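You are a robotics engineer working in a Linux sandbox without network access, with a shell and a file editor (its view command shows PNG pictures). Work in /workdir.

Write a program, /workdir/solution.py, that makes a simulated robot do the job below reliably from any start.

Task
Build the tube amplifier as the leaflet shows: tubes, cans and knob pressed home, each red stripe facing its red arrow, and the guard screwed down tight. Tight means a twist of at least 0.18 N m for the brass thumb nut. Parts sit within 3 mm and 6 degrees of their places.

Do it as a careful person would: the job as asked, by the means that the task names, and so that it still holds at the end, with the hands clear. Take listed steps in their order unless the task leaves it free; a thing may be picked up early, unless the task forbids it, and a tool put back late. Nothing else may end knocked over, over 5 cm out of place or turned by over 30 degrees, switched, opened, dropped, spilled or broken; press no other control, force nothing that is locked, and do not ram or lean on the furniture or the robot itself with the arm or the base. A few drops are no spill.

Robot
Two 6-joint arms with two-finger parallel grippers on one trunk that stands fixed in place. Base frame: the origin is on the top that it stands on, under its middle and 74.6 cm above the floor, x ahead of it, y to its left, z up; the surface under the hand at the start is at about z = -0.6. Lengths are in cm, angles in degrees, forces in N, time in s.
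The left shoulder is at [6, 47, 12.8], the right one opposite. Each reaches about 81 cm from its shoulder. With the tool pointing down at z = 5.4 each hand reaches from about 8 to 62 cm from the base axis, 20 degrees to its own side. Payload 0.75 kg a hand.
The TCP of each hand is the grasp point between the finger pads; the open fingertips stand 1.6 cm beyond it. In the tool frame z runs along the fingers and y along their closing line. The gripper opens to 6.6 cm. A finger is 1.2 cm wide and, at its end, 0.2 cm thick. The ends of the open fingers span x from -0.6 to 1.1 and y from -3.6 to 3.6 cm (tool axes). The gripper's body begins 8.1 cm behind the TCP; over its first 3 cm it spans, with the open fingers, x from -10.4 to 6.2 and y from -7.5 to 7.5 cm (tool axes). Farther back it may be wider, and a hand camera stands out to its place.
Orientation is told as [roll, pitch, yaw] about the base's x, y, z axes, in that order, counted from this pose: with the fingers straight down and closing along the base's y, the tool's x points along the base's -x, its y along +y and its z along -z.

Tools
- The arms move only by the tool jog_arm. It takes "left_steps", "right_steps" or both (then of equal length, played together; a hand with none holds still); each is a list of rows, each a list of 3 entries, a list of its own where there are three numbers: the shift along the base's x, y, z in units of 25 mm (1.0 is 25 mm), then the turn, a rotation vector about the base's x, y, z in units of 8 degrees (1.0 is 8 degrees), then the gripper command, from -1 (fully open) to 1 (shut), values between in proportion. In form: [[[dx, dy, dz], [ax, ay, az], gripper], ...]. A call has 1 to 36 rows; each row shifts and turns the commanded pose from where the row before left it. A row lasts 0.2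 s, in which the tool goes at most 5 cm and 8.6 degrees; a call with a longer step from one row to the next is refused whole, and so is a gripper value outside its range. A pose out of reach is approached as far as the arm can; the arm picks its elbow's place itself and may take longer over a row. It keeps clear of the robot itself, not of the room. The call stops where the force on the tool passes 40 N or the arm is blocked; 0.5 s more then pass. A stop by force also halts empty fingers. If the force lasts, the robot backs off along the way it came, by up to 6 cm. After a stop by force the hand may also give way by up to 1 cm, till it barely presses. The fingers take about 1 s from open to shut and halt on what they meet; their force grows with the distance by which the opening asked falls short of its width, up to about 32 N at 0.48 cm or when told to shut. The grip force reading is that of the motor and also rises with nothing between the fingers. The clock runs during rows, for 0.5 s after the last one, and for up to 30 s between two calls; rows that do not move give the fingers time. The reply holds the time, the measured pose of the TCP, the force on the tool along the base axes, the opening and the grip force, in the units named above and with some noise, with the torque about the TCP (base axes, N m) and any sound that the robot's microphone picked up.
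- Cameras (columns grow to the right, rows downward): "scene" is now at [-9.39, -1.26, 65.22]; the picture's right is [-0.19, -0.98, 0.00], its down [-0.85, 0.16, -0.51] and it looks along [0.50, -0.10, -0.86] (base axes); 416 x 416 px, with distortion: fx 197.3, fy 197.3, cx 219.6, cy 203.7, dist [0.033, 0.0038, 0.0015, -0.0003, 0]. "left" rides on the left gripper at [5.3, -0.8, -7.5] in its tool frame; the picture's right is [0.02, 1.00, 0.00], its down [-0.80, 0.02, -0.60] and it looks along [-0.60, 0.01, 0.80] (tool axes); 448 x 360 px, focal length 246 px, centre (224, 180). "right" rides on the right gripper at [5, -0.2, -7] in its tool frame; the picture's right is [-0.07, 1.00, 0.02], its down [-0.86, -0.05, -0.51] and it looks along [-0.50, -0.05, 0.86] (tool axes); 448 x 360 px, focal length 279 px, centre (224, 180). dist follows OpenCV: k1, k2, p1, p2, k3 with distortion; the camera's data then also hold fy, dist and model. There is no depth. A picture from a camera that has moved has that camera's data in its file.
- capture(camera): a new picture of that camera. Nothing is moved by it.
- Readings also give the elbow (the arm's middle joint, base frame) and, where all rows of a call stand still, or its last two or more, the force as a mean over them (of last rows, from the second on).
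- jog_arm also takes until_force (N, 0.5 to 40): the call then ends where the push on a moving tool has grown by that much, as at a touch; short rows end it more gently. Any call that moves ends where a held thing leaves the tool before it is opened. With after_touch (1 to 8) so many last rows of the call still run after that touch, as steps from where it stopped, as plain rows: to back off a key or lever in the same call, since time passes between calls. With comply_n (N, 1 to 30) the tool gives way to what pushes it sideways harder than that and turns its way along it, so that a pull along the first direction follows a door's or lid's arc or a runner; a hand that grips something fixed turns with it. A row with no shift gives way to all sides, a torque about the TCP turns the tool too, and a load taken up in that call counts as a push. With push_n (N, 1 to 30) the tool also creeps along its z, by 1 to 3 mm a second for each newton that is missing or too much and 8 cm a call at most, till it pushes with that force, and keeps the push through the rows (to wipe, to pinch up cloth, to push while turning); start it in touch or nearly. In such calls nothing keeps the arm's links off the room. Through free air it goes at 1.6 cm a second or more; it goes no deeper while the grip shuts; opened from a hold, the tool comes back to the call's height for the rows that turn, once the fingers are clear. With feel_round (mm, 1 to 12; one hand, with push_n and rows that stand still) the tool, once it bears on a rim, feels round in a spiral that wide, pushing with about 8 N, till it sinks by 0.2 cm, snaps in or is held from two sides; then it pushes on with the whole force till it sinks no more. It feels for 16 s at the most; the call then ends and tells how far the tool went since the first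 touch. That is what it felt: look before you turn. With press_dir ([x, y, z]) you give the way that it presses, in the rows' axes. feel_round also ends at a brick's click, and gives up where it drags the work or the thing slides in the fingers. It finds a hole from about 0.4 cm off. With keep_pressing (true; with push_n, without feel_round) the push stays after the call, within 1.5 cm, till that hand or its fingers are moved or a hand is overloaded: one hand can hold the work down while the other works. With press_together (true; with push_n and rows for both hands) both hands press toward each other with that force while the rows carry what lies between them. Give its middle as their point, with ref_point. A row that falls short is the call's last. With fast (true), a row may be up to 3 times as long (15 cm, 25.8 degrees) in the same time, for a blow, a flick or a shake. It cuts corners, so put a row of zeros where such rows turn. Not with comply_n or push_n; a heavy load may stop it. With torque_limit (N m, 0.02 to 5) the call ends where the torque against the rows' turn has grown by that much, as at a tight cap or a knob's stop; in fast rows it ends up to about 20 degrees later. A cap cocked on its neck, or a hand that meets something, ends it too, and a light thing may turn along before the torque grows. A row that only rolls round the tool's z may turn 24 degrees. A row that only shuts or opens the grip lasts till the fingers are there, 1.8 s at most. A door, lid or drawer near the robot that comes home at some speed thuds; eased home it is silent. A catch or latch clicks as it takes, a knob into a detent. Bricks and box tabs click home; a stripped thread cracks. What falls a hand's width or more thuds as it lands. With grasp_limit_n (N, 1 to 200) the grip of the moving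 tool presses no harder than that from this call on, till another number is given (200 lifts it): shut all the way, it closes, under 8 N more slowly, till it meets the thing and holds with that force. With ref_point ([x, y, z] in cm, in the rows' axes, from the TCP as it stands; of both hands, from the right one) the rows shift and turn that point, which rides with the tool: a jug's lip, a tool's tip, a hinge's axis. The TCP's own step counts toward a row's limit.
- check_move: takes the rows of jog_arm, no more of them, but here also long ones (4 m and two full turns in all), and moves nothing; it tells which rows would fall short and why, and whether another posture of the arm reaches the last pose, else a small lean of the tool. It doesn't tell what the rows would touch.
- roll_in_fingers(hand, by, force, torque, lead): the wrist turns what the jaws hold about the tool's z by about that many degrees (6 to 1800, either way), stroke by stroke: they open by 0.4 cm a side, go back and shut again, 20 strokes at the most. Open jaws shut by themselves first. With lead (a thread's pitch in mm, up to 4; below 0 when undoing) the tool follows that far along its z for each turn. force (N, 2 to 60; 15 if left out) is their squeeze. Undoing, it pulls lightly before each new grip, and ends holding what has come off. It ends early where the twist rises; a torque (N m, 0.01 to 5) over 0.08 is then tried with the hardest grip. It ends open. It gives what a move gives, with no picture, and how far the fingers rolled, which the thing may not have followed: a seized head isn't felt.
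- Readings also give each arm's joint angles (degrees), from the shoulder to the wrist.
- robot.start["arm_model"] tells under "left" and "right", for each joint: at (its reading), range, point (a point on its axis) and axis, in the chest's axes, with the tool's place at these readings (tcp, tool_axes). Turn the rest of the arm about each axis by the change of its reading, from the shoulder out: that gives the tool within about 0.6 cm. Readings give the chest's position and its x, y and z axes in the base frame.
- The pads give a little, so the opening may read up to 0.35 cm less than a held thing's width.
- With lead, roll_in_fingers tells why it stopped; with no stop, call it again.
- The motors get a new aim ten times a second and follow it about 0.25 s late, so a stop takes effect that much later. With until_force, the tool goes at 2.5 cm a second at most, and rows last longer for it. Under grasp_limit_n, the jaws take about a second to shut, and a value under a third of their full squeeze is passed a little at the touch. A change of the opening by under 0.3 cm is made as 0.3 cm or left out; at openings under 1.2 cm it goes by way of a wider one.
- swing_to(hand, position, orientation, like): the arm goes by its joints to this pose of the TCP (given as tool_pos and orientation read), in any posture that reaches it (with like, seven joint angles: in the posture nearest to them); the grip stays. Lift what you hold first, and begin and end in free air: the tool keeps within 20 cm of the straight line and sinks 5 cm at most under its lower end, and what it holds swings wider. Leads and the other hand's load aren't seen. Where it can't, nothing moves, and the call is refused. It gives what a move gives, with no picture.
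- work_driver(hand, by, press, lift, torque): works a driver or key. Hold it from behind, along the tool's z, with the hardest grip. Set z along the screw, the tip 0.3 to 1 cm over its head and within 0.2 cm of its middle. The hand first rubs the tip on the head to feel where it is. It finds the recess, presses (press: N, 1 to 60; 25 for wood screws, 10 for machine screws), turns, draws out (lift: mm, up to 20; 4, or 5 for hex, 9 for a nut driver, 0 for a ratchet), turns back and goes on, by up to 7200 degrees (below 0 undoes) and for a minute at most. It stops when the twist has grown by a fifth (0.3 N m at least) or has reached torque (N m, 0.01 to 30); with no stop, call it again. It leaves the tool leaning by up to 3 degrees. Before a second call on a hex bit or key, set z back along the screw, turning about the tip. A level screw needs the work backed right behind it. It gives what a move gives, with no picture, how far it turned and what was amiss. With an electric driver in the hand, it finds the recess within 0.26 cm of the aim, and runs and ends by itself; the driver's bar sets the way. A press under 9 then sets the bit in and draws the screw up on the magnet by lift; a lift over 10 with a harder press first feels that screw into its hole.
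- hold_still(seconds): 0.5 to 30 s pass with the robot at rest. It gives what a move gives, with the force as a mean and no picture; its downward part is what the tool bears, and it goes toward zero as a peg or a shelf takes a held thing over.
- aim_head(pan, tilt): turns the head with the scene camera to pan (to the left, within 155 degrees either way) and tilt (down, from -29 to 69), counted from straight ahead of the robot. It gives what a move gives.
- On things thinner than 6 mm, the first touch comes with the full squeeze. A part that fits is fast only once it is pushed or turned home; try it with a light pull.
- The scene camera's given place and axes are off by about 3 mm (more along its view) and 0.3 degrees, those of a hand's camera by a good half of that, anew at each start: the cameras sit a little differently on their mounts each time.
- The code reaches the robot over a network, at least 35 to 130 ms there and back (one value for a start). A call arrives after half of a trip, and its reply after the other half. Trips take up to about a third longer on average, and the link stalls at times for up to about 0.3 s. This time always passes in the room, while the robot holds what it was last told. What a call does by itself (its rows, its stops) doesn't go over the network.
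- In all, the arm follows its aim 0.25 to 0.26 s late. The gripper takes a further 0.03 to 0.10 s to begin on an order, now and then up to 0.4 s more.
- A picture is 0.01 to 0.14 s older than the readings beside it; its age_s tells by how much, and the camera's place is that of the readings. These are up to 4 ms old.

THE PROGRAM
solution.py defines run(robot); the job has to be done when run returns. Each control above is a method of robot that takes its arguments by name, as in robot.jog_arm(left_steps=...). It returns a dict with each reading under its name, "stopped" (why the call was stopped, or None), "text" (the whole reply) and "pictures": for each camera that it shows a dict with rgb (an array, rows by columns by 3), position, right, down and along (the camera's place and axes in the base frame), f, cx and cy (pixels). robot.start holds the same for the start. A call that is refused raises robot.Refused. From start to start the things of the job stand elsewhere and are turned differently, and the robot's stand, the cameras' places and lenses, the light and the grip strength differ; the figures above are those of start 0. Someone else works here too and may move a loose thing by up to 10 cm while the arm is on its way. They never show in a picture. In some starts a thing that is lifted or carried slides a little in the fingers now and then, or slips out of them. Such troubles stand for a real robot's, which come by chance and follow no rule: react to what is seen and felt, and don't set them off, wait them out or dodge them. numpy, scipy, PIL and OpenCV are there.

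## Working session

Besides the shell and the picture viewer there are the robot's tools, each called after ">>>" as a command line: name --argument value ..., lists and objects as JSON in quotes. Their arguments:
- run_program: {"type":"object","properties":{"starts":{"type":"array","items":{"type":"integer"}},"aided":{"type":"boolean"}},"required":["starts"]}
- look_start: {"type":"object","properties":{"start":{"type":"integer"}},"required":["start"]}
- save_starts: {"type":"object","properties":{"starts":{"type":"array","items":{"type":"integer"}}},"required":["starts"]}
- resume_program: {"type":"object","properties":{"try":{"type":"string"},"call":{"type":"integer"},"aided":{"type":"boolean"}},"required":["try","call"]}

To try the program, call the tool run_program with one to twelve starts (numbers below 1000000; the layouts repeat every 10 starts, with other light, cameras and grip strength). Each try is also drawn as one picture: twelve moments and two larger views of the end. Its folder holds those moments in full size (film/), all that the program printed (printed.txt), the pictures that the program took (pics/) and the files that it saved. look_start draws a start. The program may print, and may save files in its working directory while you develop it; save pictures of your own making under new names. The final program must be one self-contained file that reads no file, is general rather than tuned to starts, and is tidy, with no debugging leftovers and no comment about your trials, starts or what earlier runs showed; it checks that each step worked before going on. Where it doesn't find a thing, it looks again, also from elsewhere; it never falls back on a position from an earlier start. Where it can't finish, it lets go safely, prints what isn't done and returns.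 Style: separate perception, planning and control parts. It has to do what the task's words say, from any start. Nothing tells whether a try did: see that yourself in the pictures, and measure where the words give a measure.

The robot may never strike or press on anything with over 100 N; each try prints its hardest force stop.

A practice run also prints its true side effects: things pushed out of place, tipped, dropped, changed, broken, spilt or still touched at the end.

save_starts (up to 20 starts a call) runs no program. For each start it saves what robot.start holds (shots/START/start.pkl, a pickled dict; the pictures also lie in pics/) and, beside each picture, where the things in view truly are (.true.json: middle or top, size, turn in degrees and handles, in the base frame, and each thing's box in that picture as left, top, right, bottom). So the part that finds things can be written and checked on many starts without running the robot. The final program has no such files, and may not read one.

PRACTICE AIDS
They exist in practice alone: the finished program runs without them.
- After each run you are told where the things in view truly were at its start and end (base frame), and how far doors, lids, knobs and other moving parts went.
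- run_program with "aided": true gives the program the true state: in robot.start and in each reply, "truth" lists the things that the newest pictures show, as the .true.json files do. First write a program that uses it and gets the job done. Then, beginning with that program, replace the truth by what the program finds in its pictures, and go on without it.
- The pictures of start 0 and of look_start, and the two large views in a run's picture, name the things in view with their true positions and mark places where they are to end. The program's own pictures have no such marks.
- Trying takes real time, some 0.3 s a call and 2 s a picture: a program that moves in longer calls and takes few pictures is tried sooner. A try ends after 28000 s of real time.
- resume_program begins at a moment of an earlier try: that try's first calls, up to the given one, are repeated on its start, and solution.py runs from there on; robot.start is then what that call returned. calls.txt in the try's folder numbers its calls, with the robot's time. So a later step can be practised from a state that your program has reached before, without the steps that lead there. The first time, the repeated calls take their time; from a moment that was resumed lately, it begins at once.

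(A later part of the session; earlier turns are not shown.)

View /workdir/runs/050_start113/film.png

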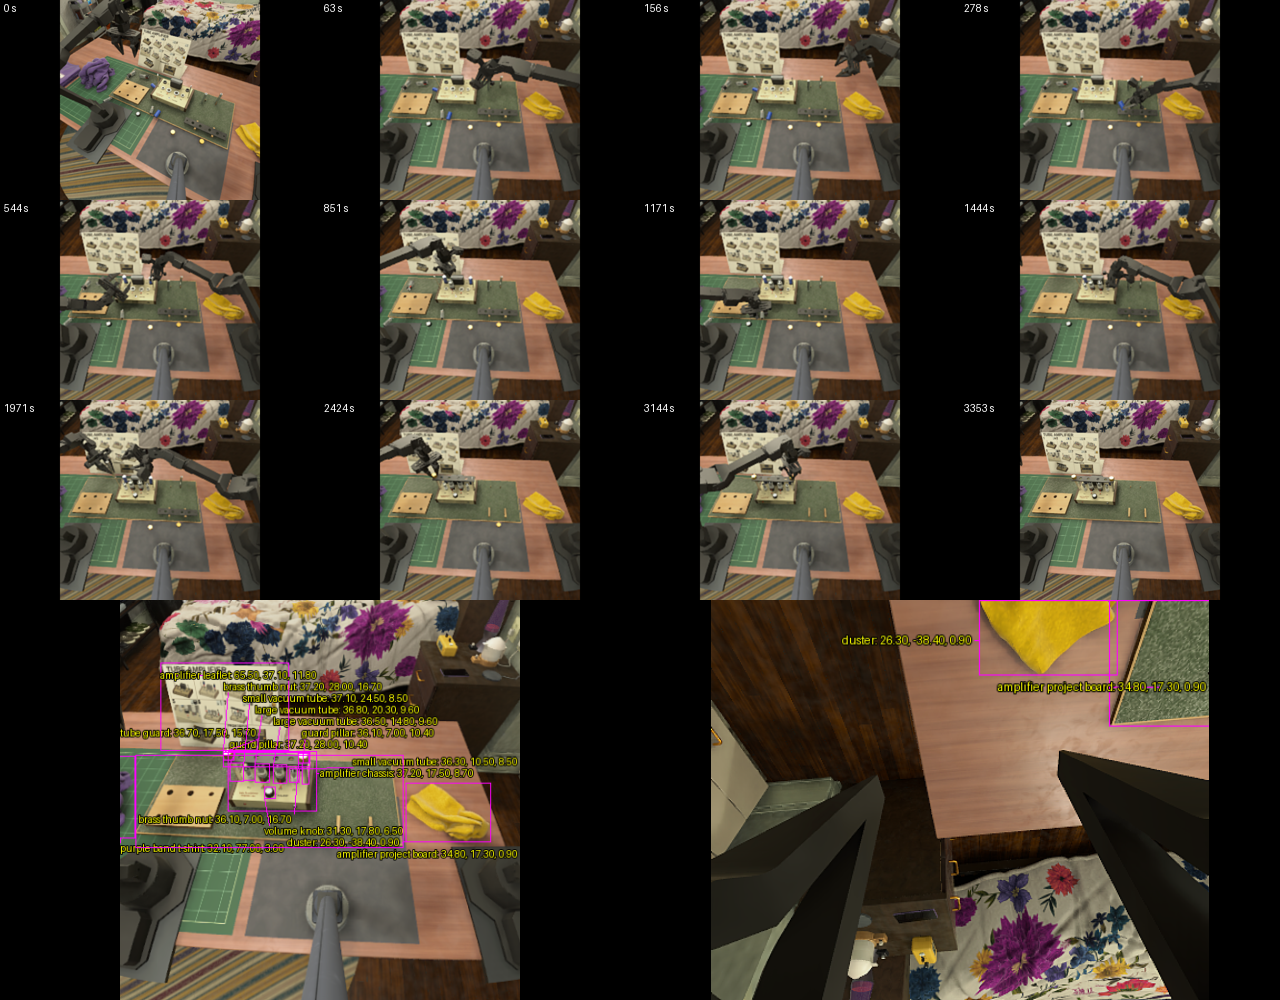

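View /workdir/runs/050_start120/film.png

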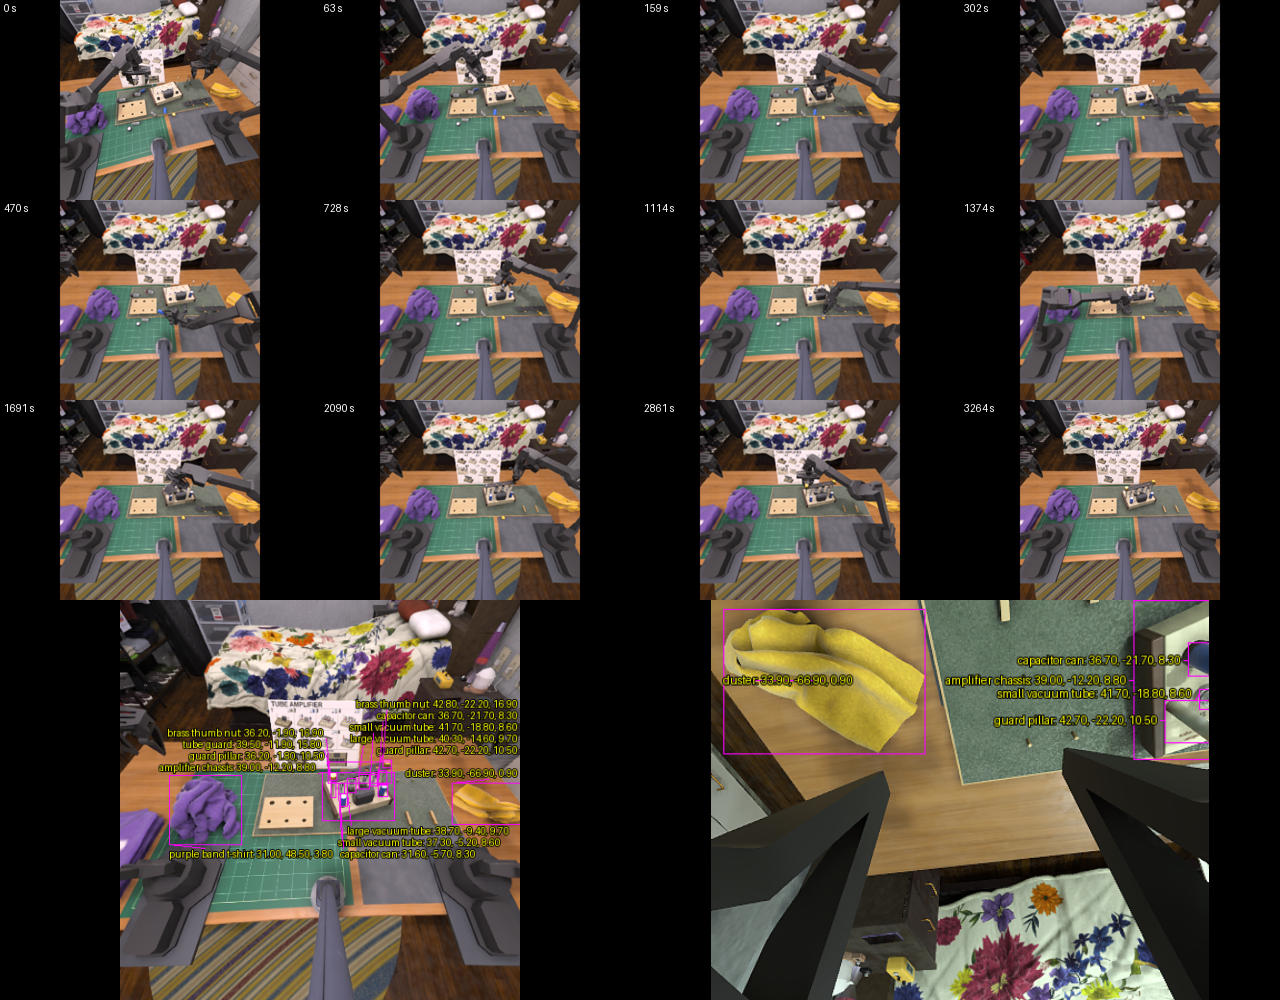

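```bash
cd /workdir && for s in 113 114 120 123; do echo == $s; ls runs/050_start$s/pics | grep png | sed 's/.png//' | sort -n | tr '\n' ' ' | tail -c 700; echo; tail -2 runs/050_start$s/calls.txt | cut -c1-150; done
cat > /tmp/late.py <<'E'
import glob,os,cv2,numpy as np,sys
for s in (113,114,120,123):
    fs=sorted((int(os.path.basename(f).split('_')[0]),f) for f in glob.glob(f'/workdir/runs/050_start{s}/pics/*.png'))[-20:]
    T=[]
    for n,f in fs:
        im=cv2.resize(cv2.imread(f),(336,270),interpolation=cv2.INTER_AREA); cv2.putText(im,os.path.basename(f)[:-4],(2,13),0,.5,(0,255,255),1); T.append(im)
    cv2.imwrite(f'/tmp/late{s}.png',np.vstack([np.hstack(T[i:i+5]) for i in range(0,20,5)]))
E
python3 /tmp/late.py
```

```text
== 113
1254_left 1257_left 1260_left 1265_right 1268_right 1273_right 1282_left 1283_right 1288_right 1308_left 1310_right 1329_left 1332_left 1335_left 1340_right 1343_right 1350_left 1356_left 1359_left 1395_left 1398_left 1401_left 1404_left 1407_left 1412_left 1419_left 1422_left 1459_left 1464_left 1485_left 1505_left 1521_left 1538_left 1551_left 1563_left 1576_left 1587_left 1595_left 1619_left 1639_left 1642_left 1645_left 1648_left 1651_left 1655_left 1658_left 1663_right 1666_right 1673_left 1681_left 1684_left 1712_left 1717_left 1740_left 1762_left 1773_left 1784_left 1797_left 1812_left 1825_left 1837_left 1848_left 1875_left 1894_left 1897_left 1900_left 1903_left 1906_left 1909_left 
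1837 3347.0 s check_move
1838 3353.0 s jog_arm
== 114
0_right 1338_right 1341_right 1349_left 1355_left 1358_left 1393_left 1398_left 1421_left 1441_left 1454_left 1468_left 1482_left 1495_left 1509_left 1521_left 1530_left 1550_left 1571_left 1574_left 1577_left 1580_left 1585_right 1588_right 1591_right 1594_right 1597_right 1600_right 1603_right 1609_right 1615_right 1619_right 1648_left 1653_left 1669_left 1684_left 1699_left 1712_left 1725_left 1738_left 1750_left 1762_left 1772_left 1784_left 1798_left 1812_left 1822_left 1835_left 1853_left 1863_left 1878_left 1892_left 1902_left 1915_left 1929_left 1946_left 1955_left 1970_left 1980_left 1990_left 2002_left 2013_left 2038_left 2054_left 2057_left 2060_left 2063_left 2066_left 2070_left 
1996 3577.4 s check_move
1997 3582.2 s jog_arm
== 120
_right 1214_right 1230_right 1244_right 1259_right 1270_right 1283_right 1292_right 1318_right 1340_right 1343_right 1346_right 1349_right 1352_right 1355_right 1358_right 1361_right 1364_right 1369_right 1375_right 1378_right 1404_right 1409_right 1423_right 1445_right 1467_right 1488_right 1502_right 1511_right 1521_right 1534_right 1545_right 1555_right 1568_right 1578_right 1589_right 1603_right 1617_right 1632_right 1643_right 1656_right 1677_right 1691_right 1700_right 1723_right 1747_right 1750_right 1753_right 1756_right 1759_right 1762_right 1765_right 1768_right 1771_right 1774_right 1777_right 1780_right 1786_right 1791_right 1802_right 1817_right 1834_right 1837_right 1840_right 
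1770 3259.2 s check_move
1771 3264.0 s jog_arm
== 123
097_right 1117_left 1119_right 1135_left 1138_left 1141_left 1146_right 1149_right 1156_left 1164_left 1170_left 1175_right 1178_right 1181_right 1184_right 1187_right 1194_left 1201_left 1204_left 1240_left 1243_left 1246_left 1251_right 1254_right 1261_left 1267_left 1270_left 1306_left 1311_left 1330_left 1348_left 1362_left 1373_left 1384_left 1398_left 1410_left 1423_left 1436_left 1456_left 1472_left 1475_left 1478_left 1481_left 1484_left 1487_left 1490_left 1493_left 1496_left 1501_left 1507_left 1510_left 1544_left 1549_left 1569_left 1591_left 1603_left 1620_left 1636_left 1648_left 1662_left 1675_left 1685_left 1701_left 1718_left 1721_left 1724_left 1727_left 1730_left 1733_left 
1662 3107.8 s check_move
1663 3113.7 s jog_arm
```

View /tmp/late113.png

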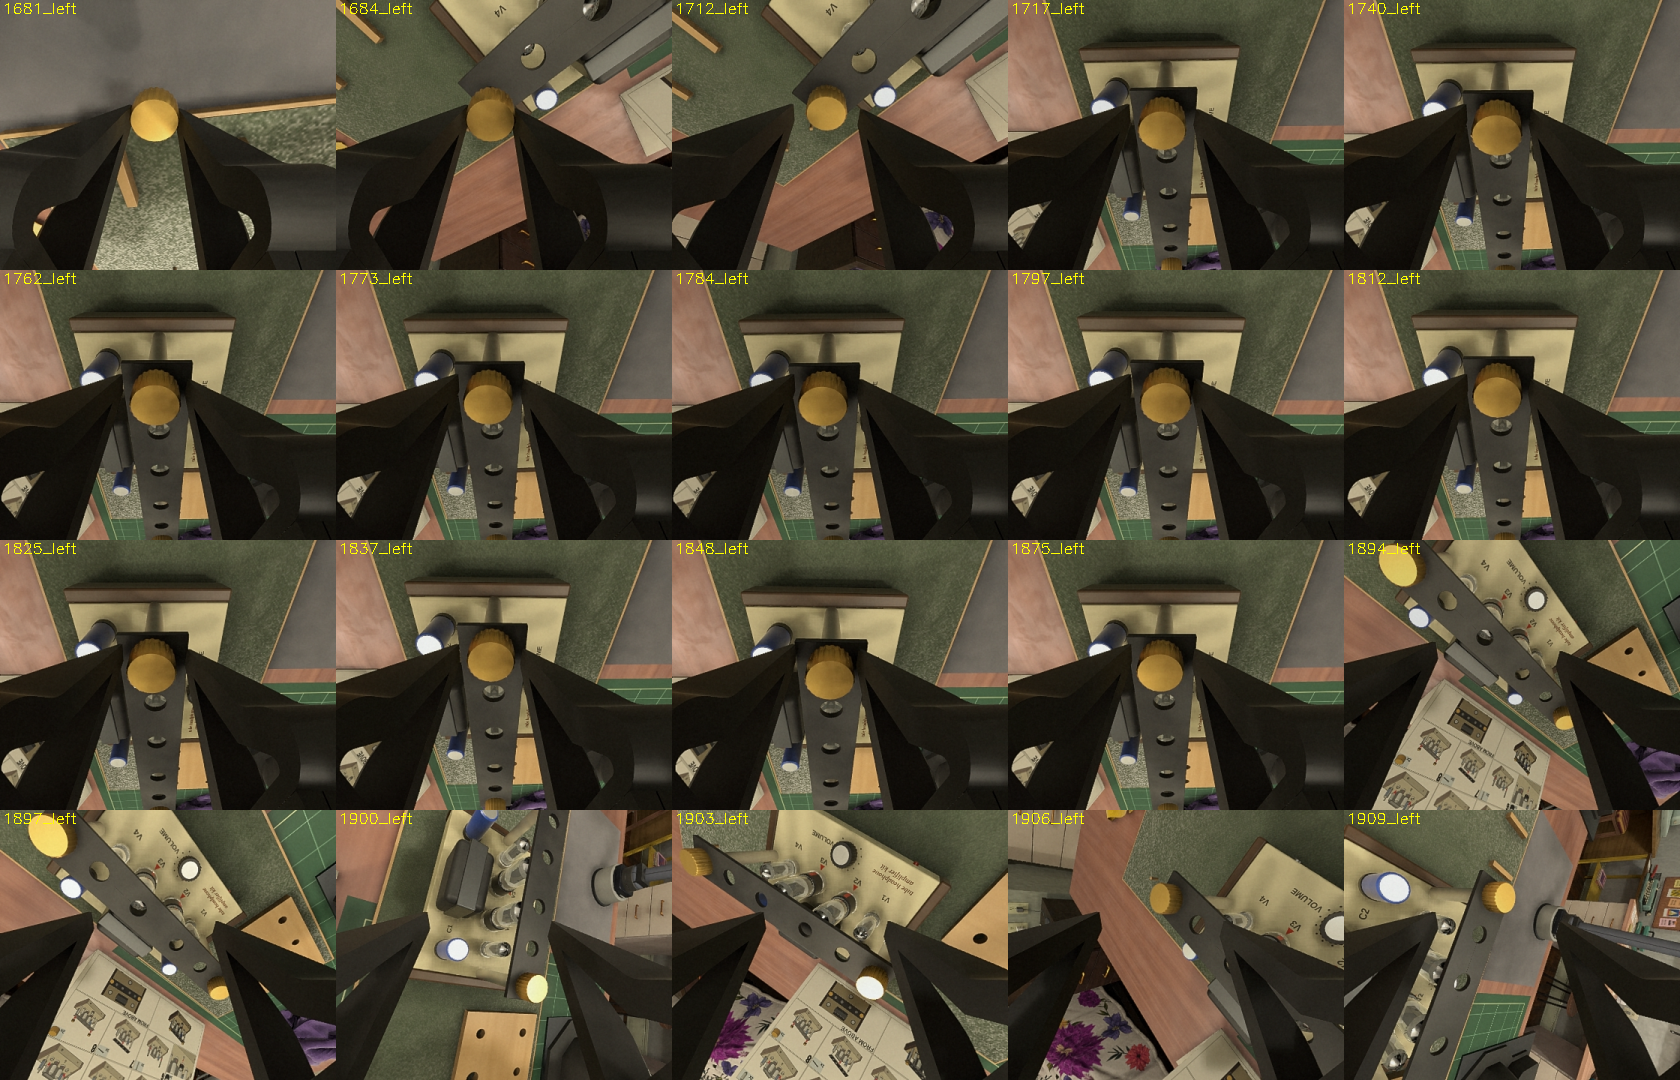

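View /tmp/late114.png

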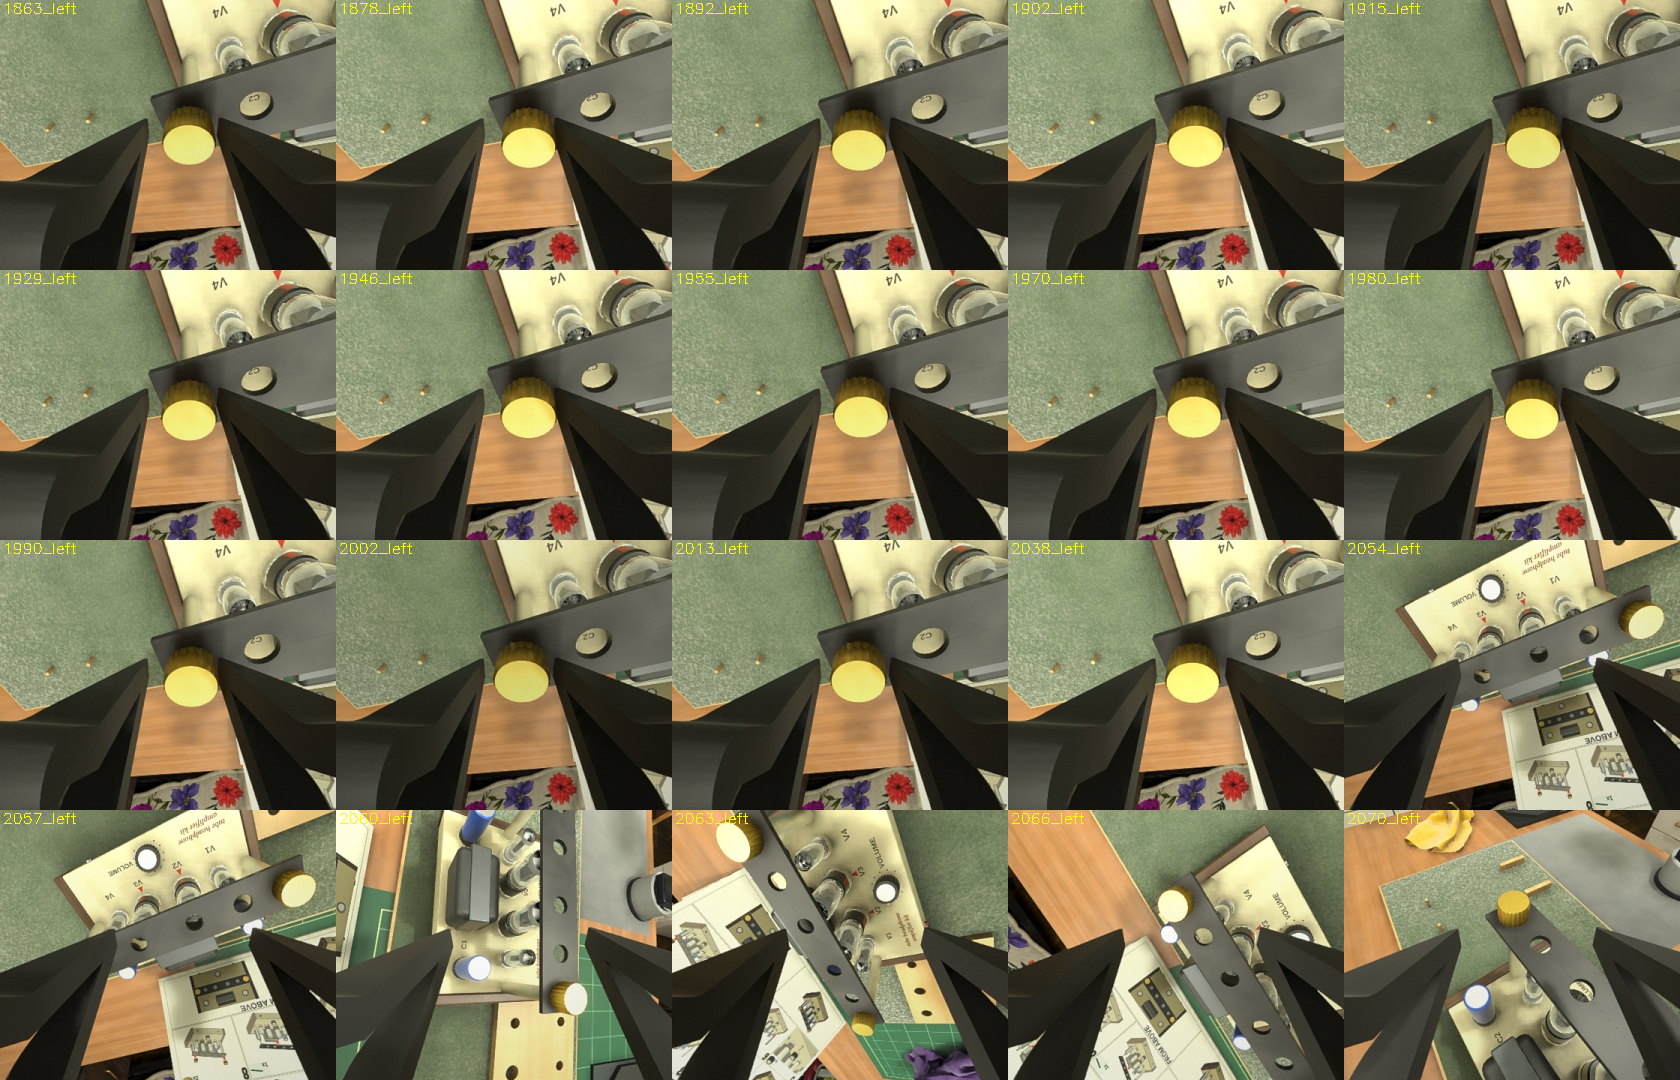

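View /tmp/late120.png

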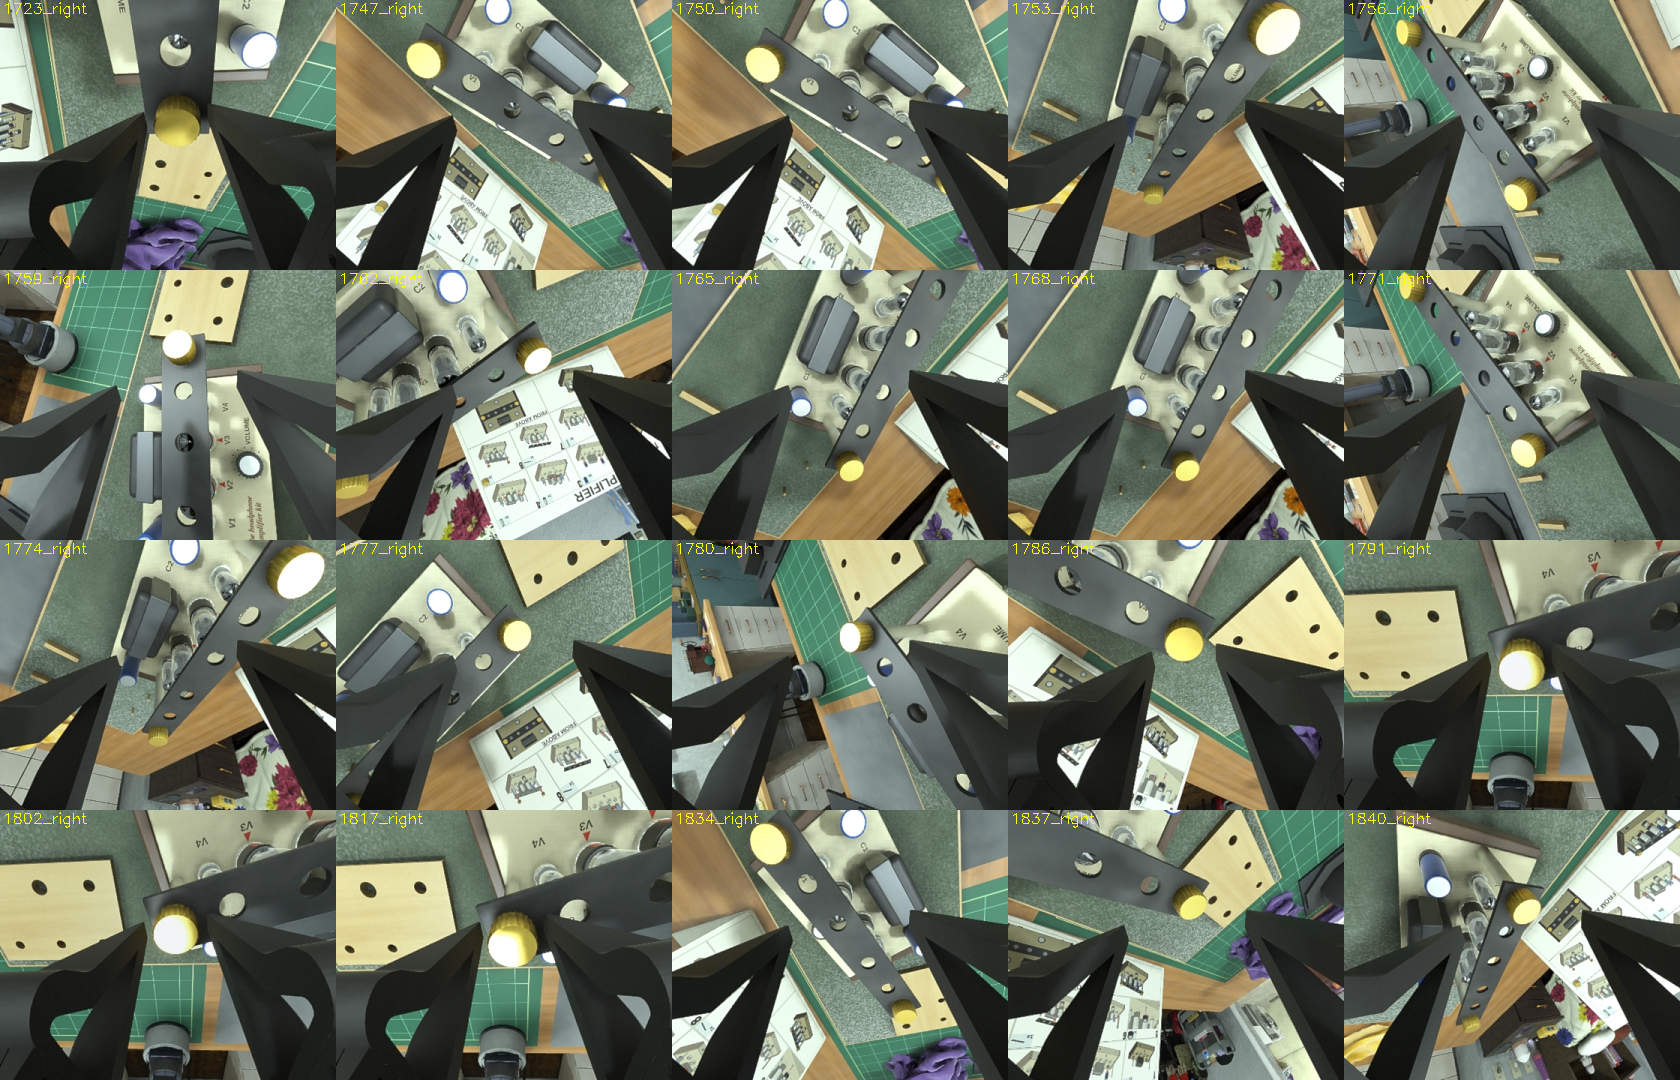

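View /tmp/late123.png

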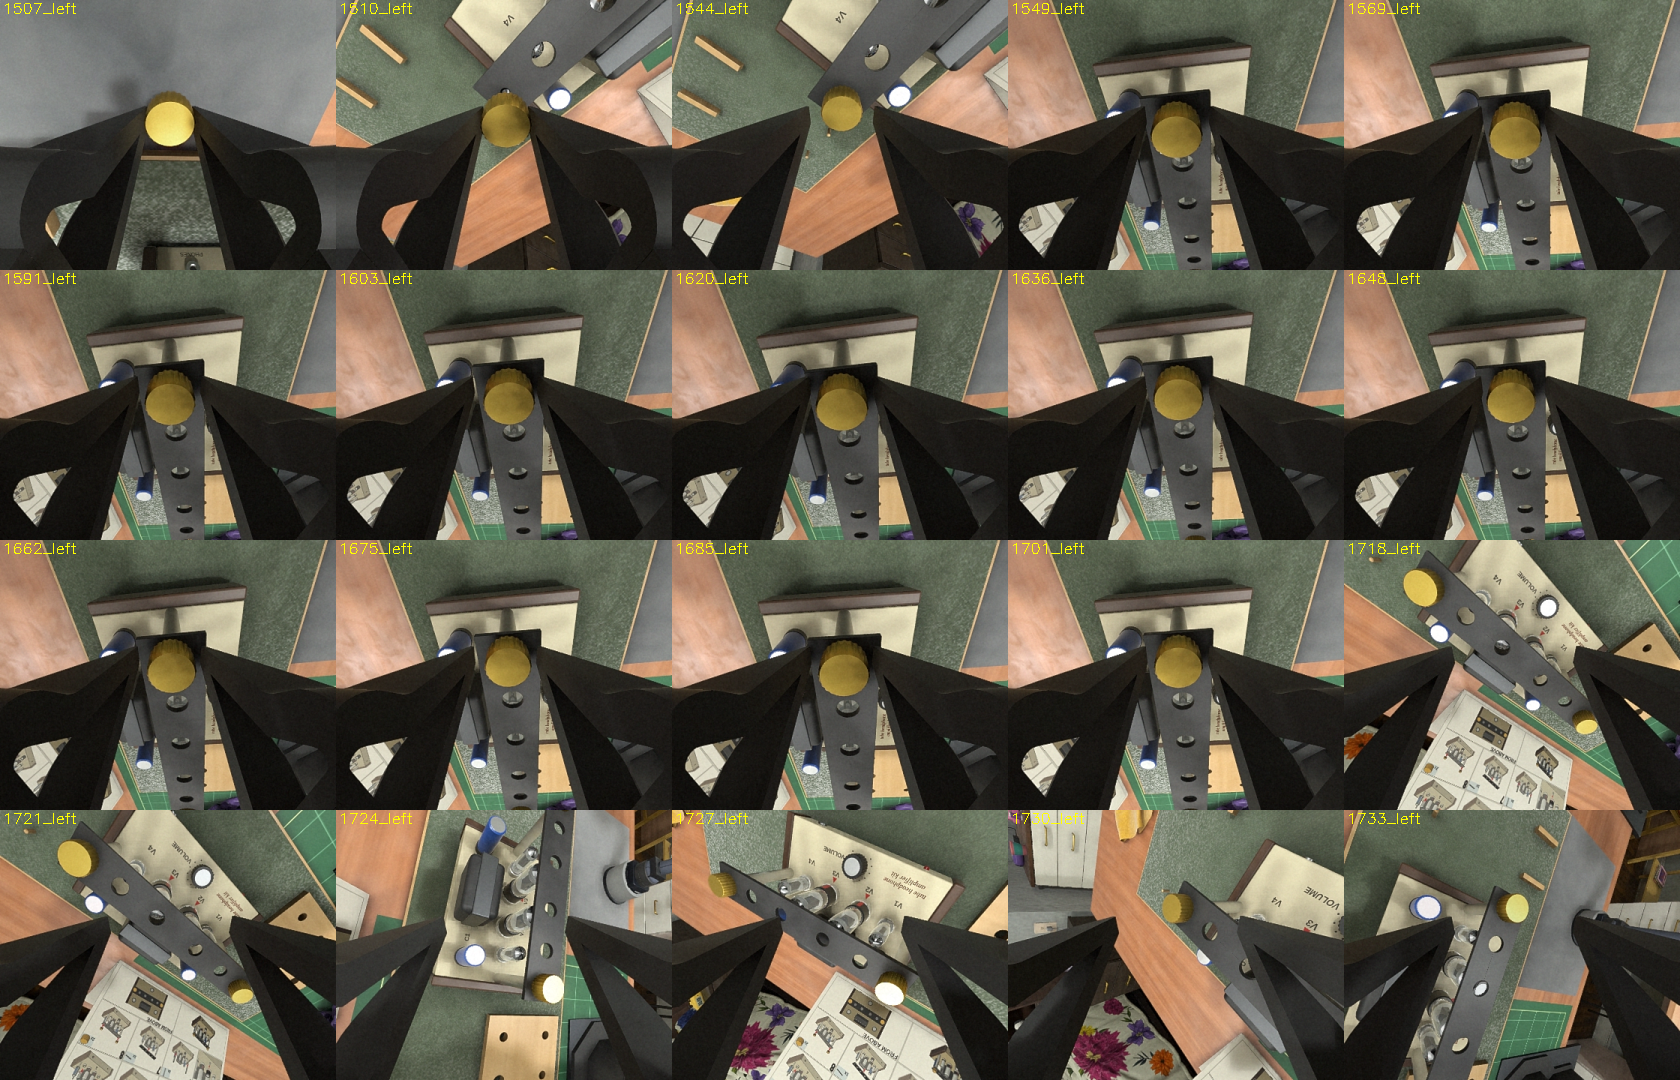

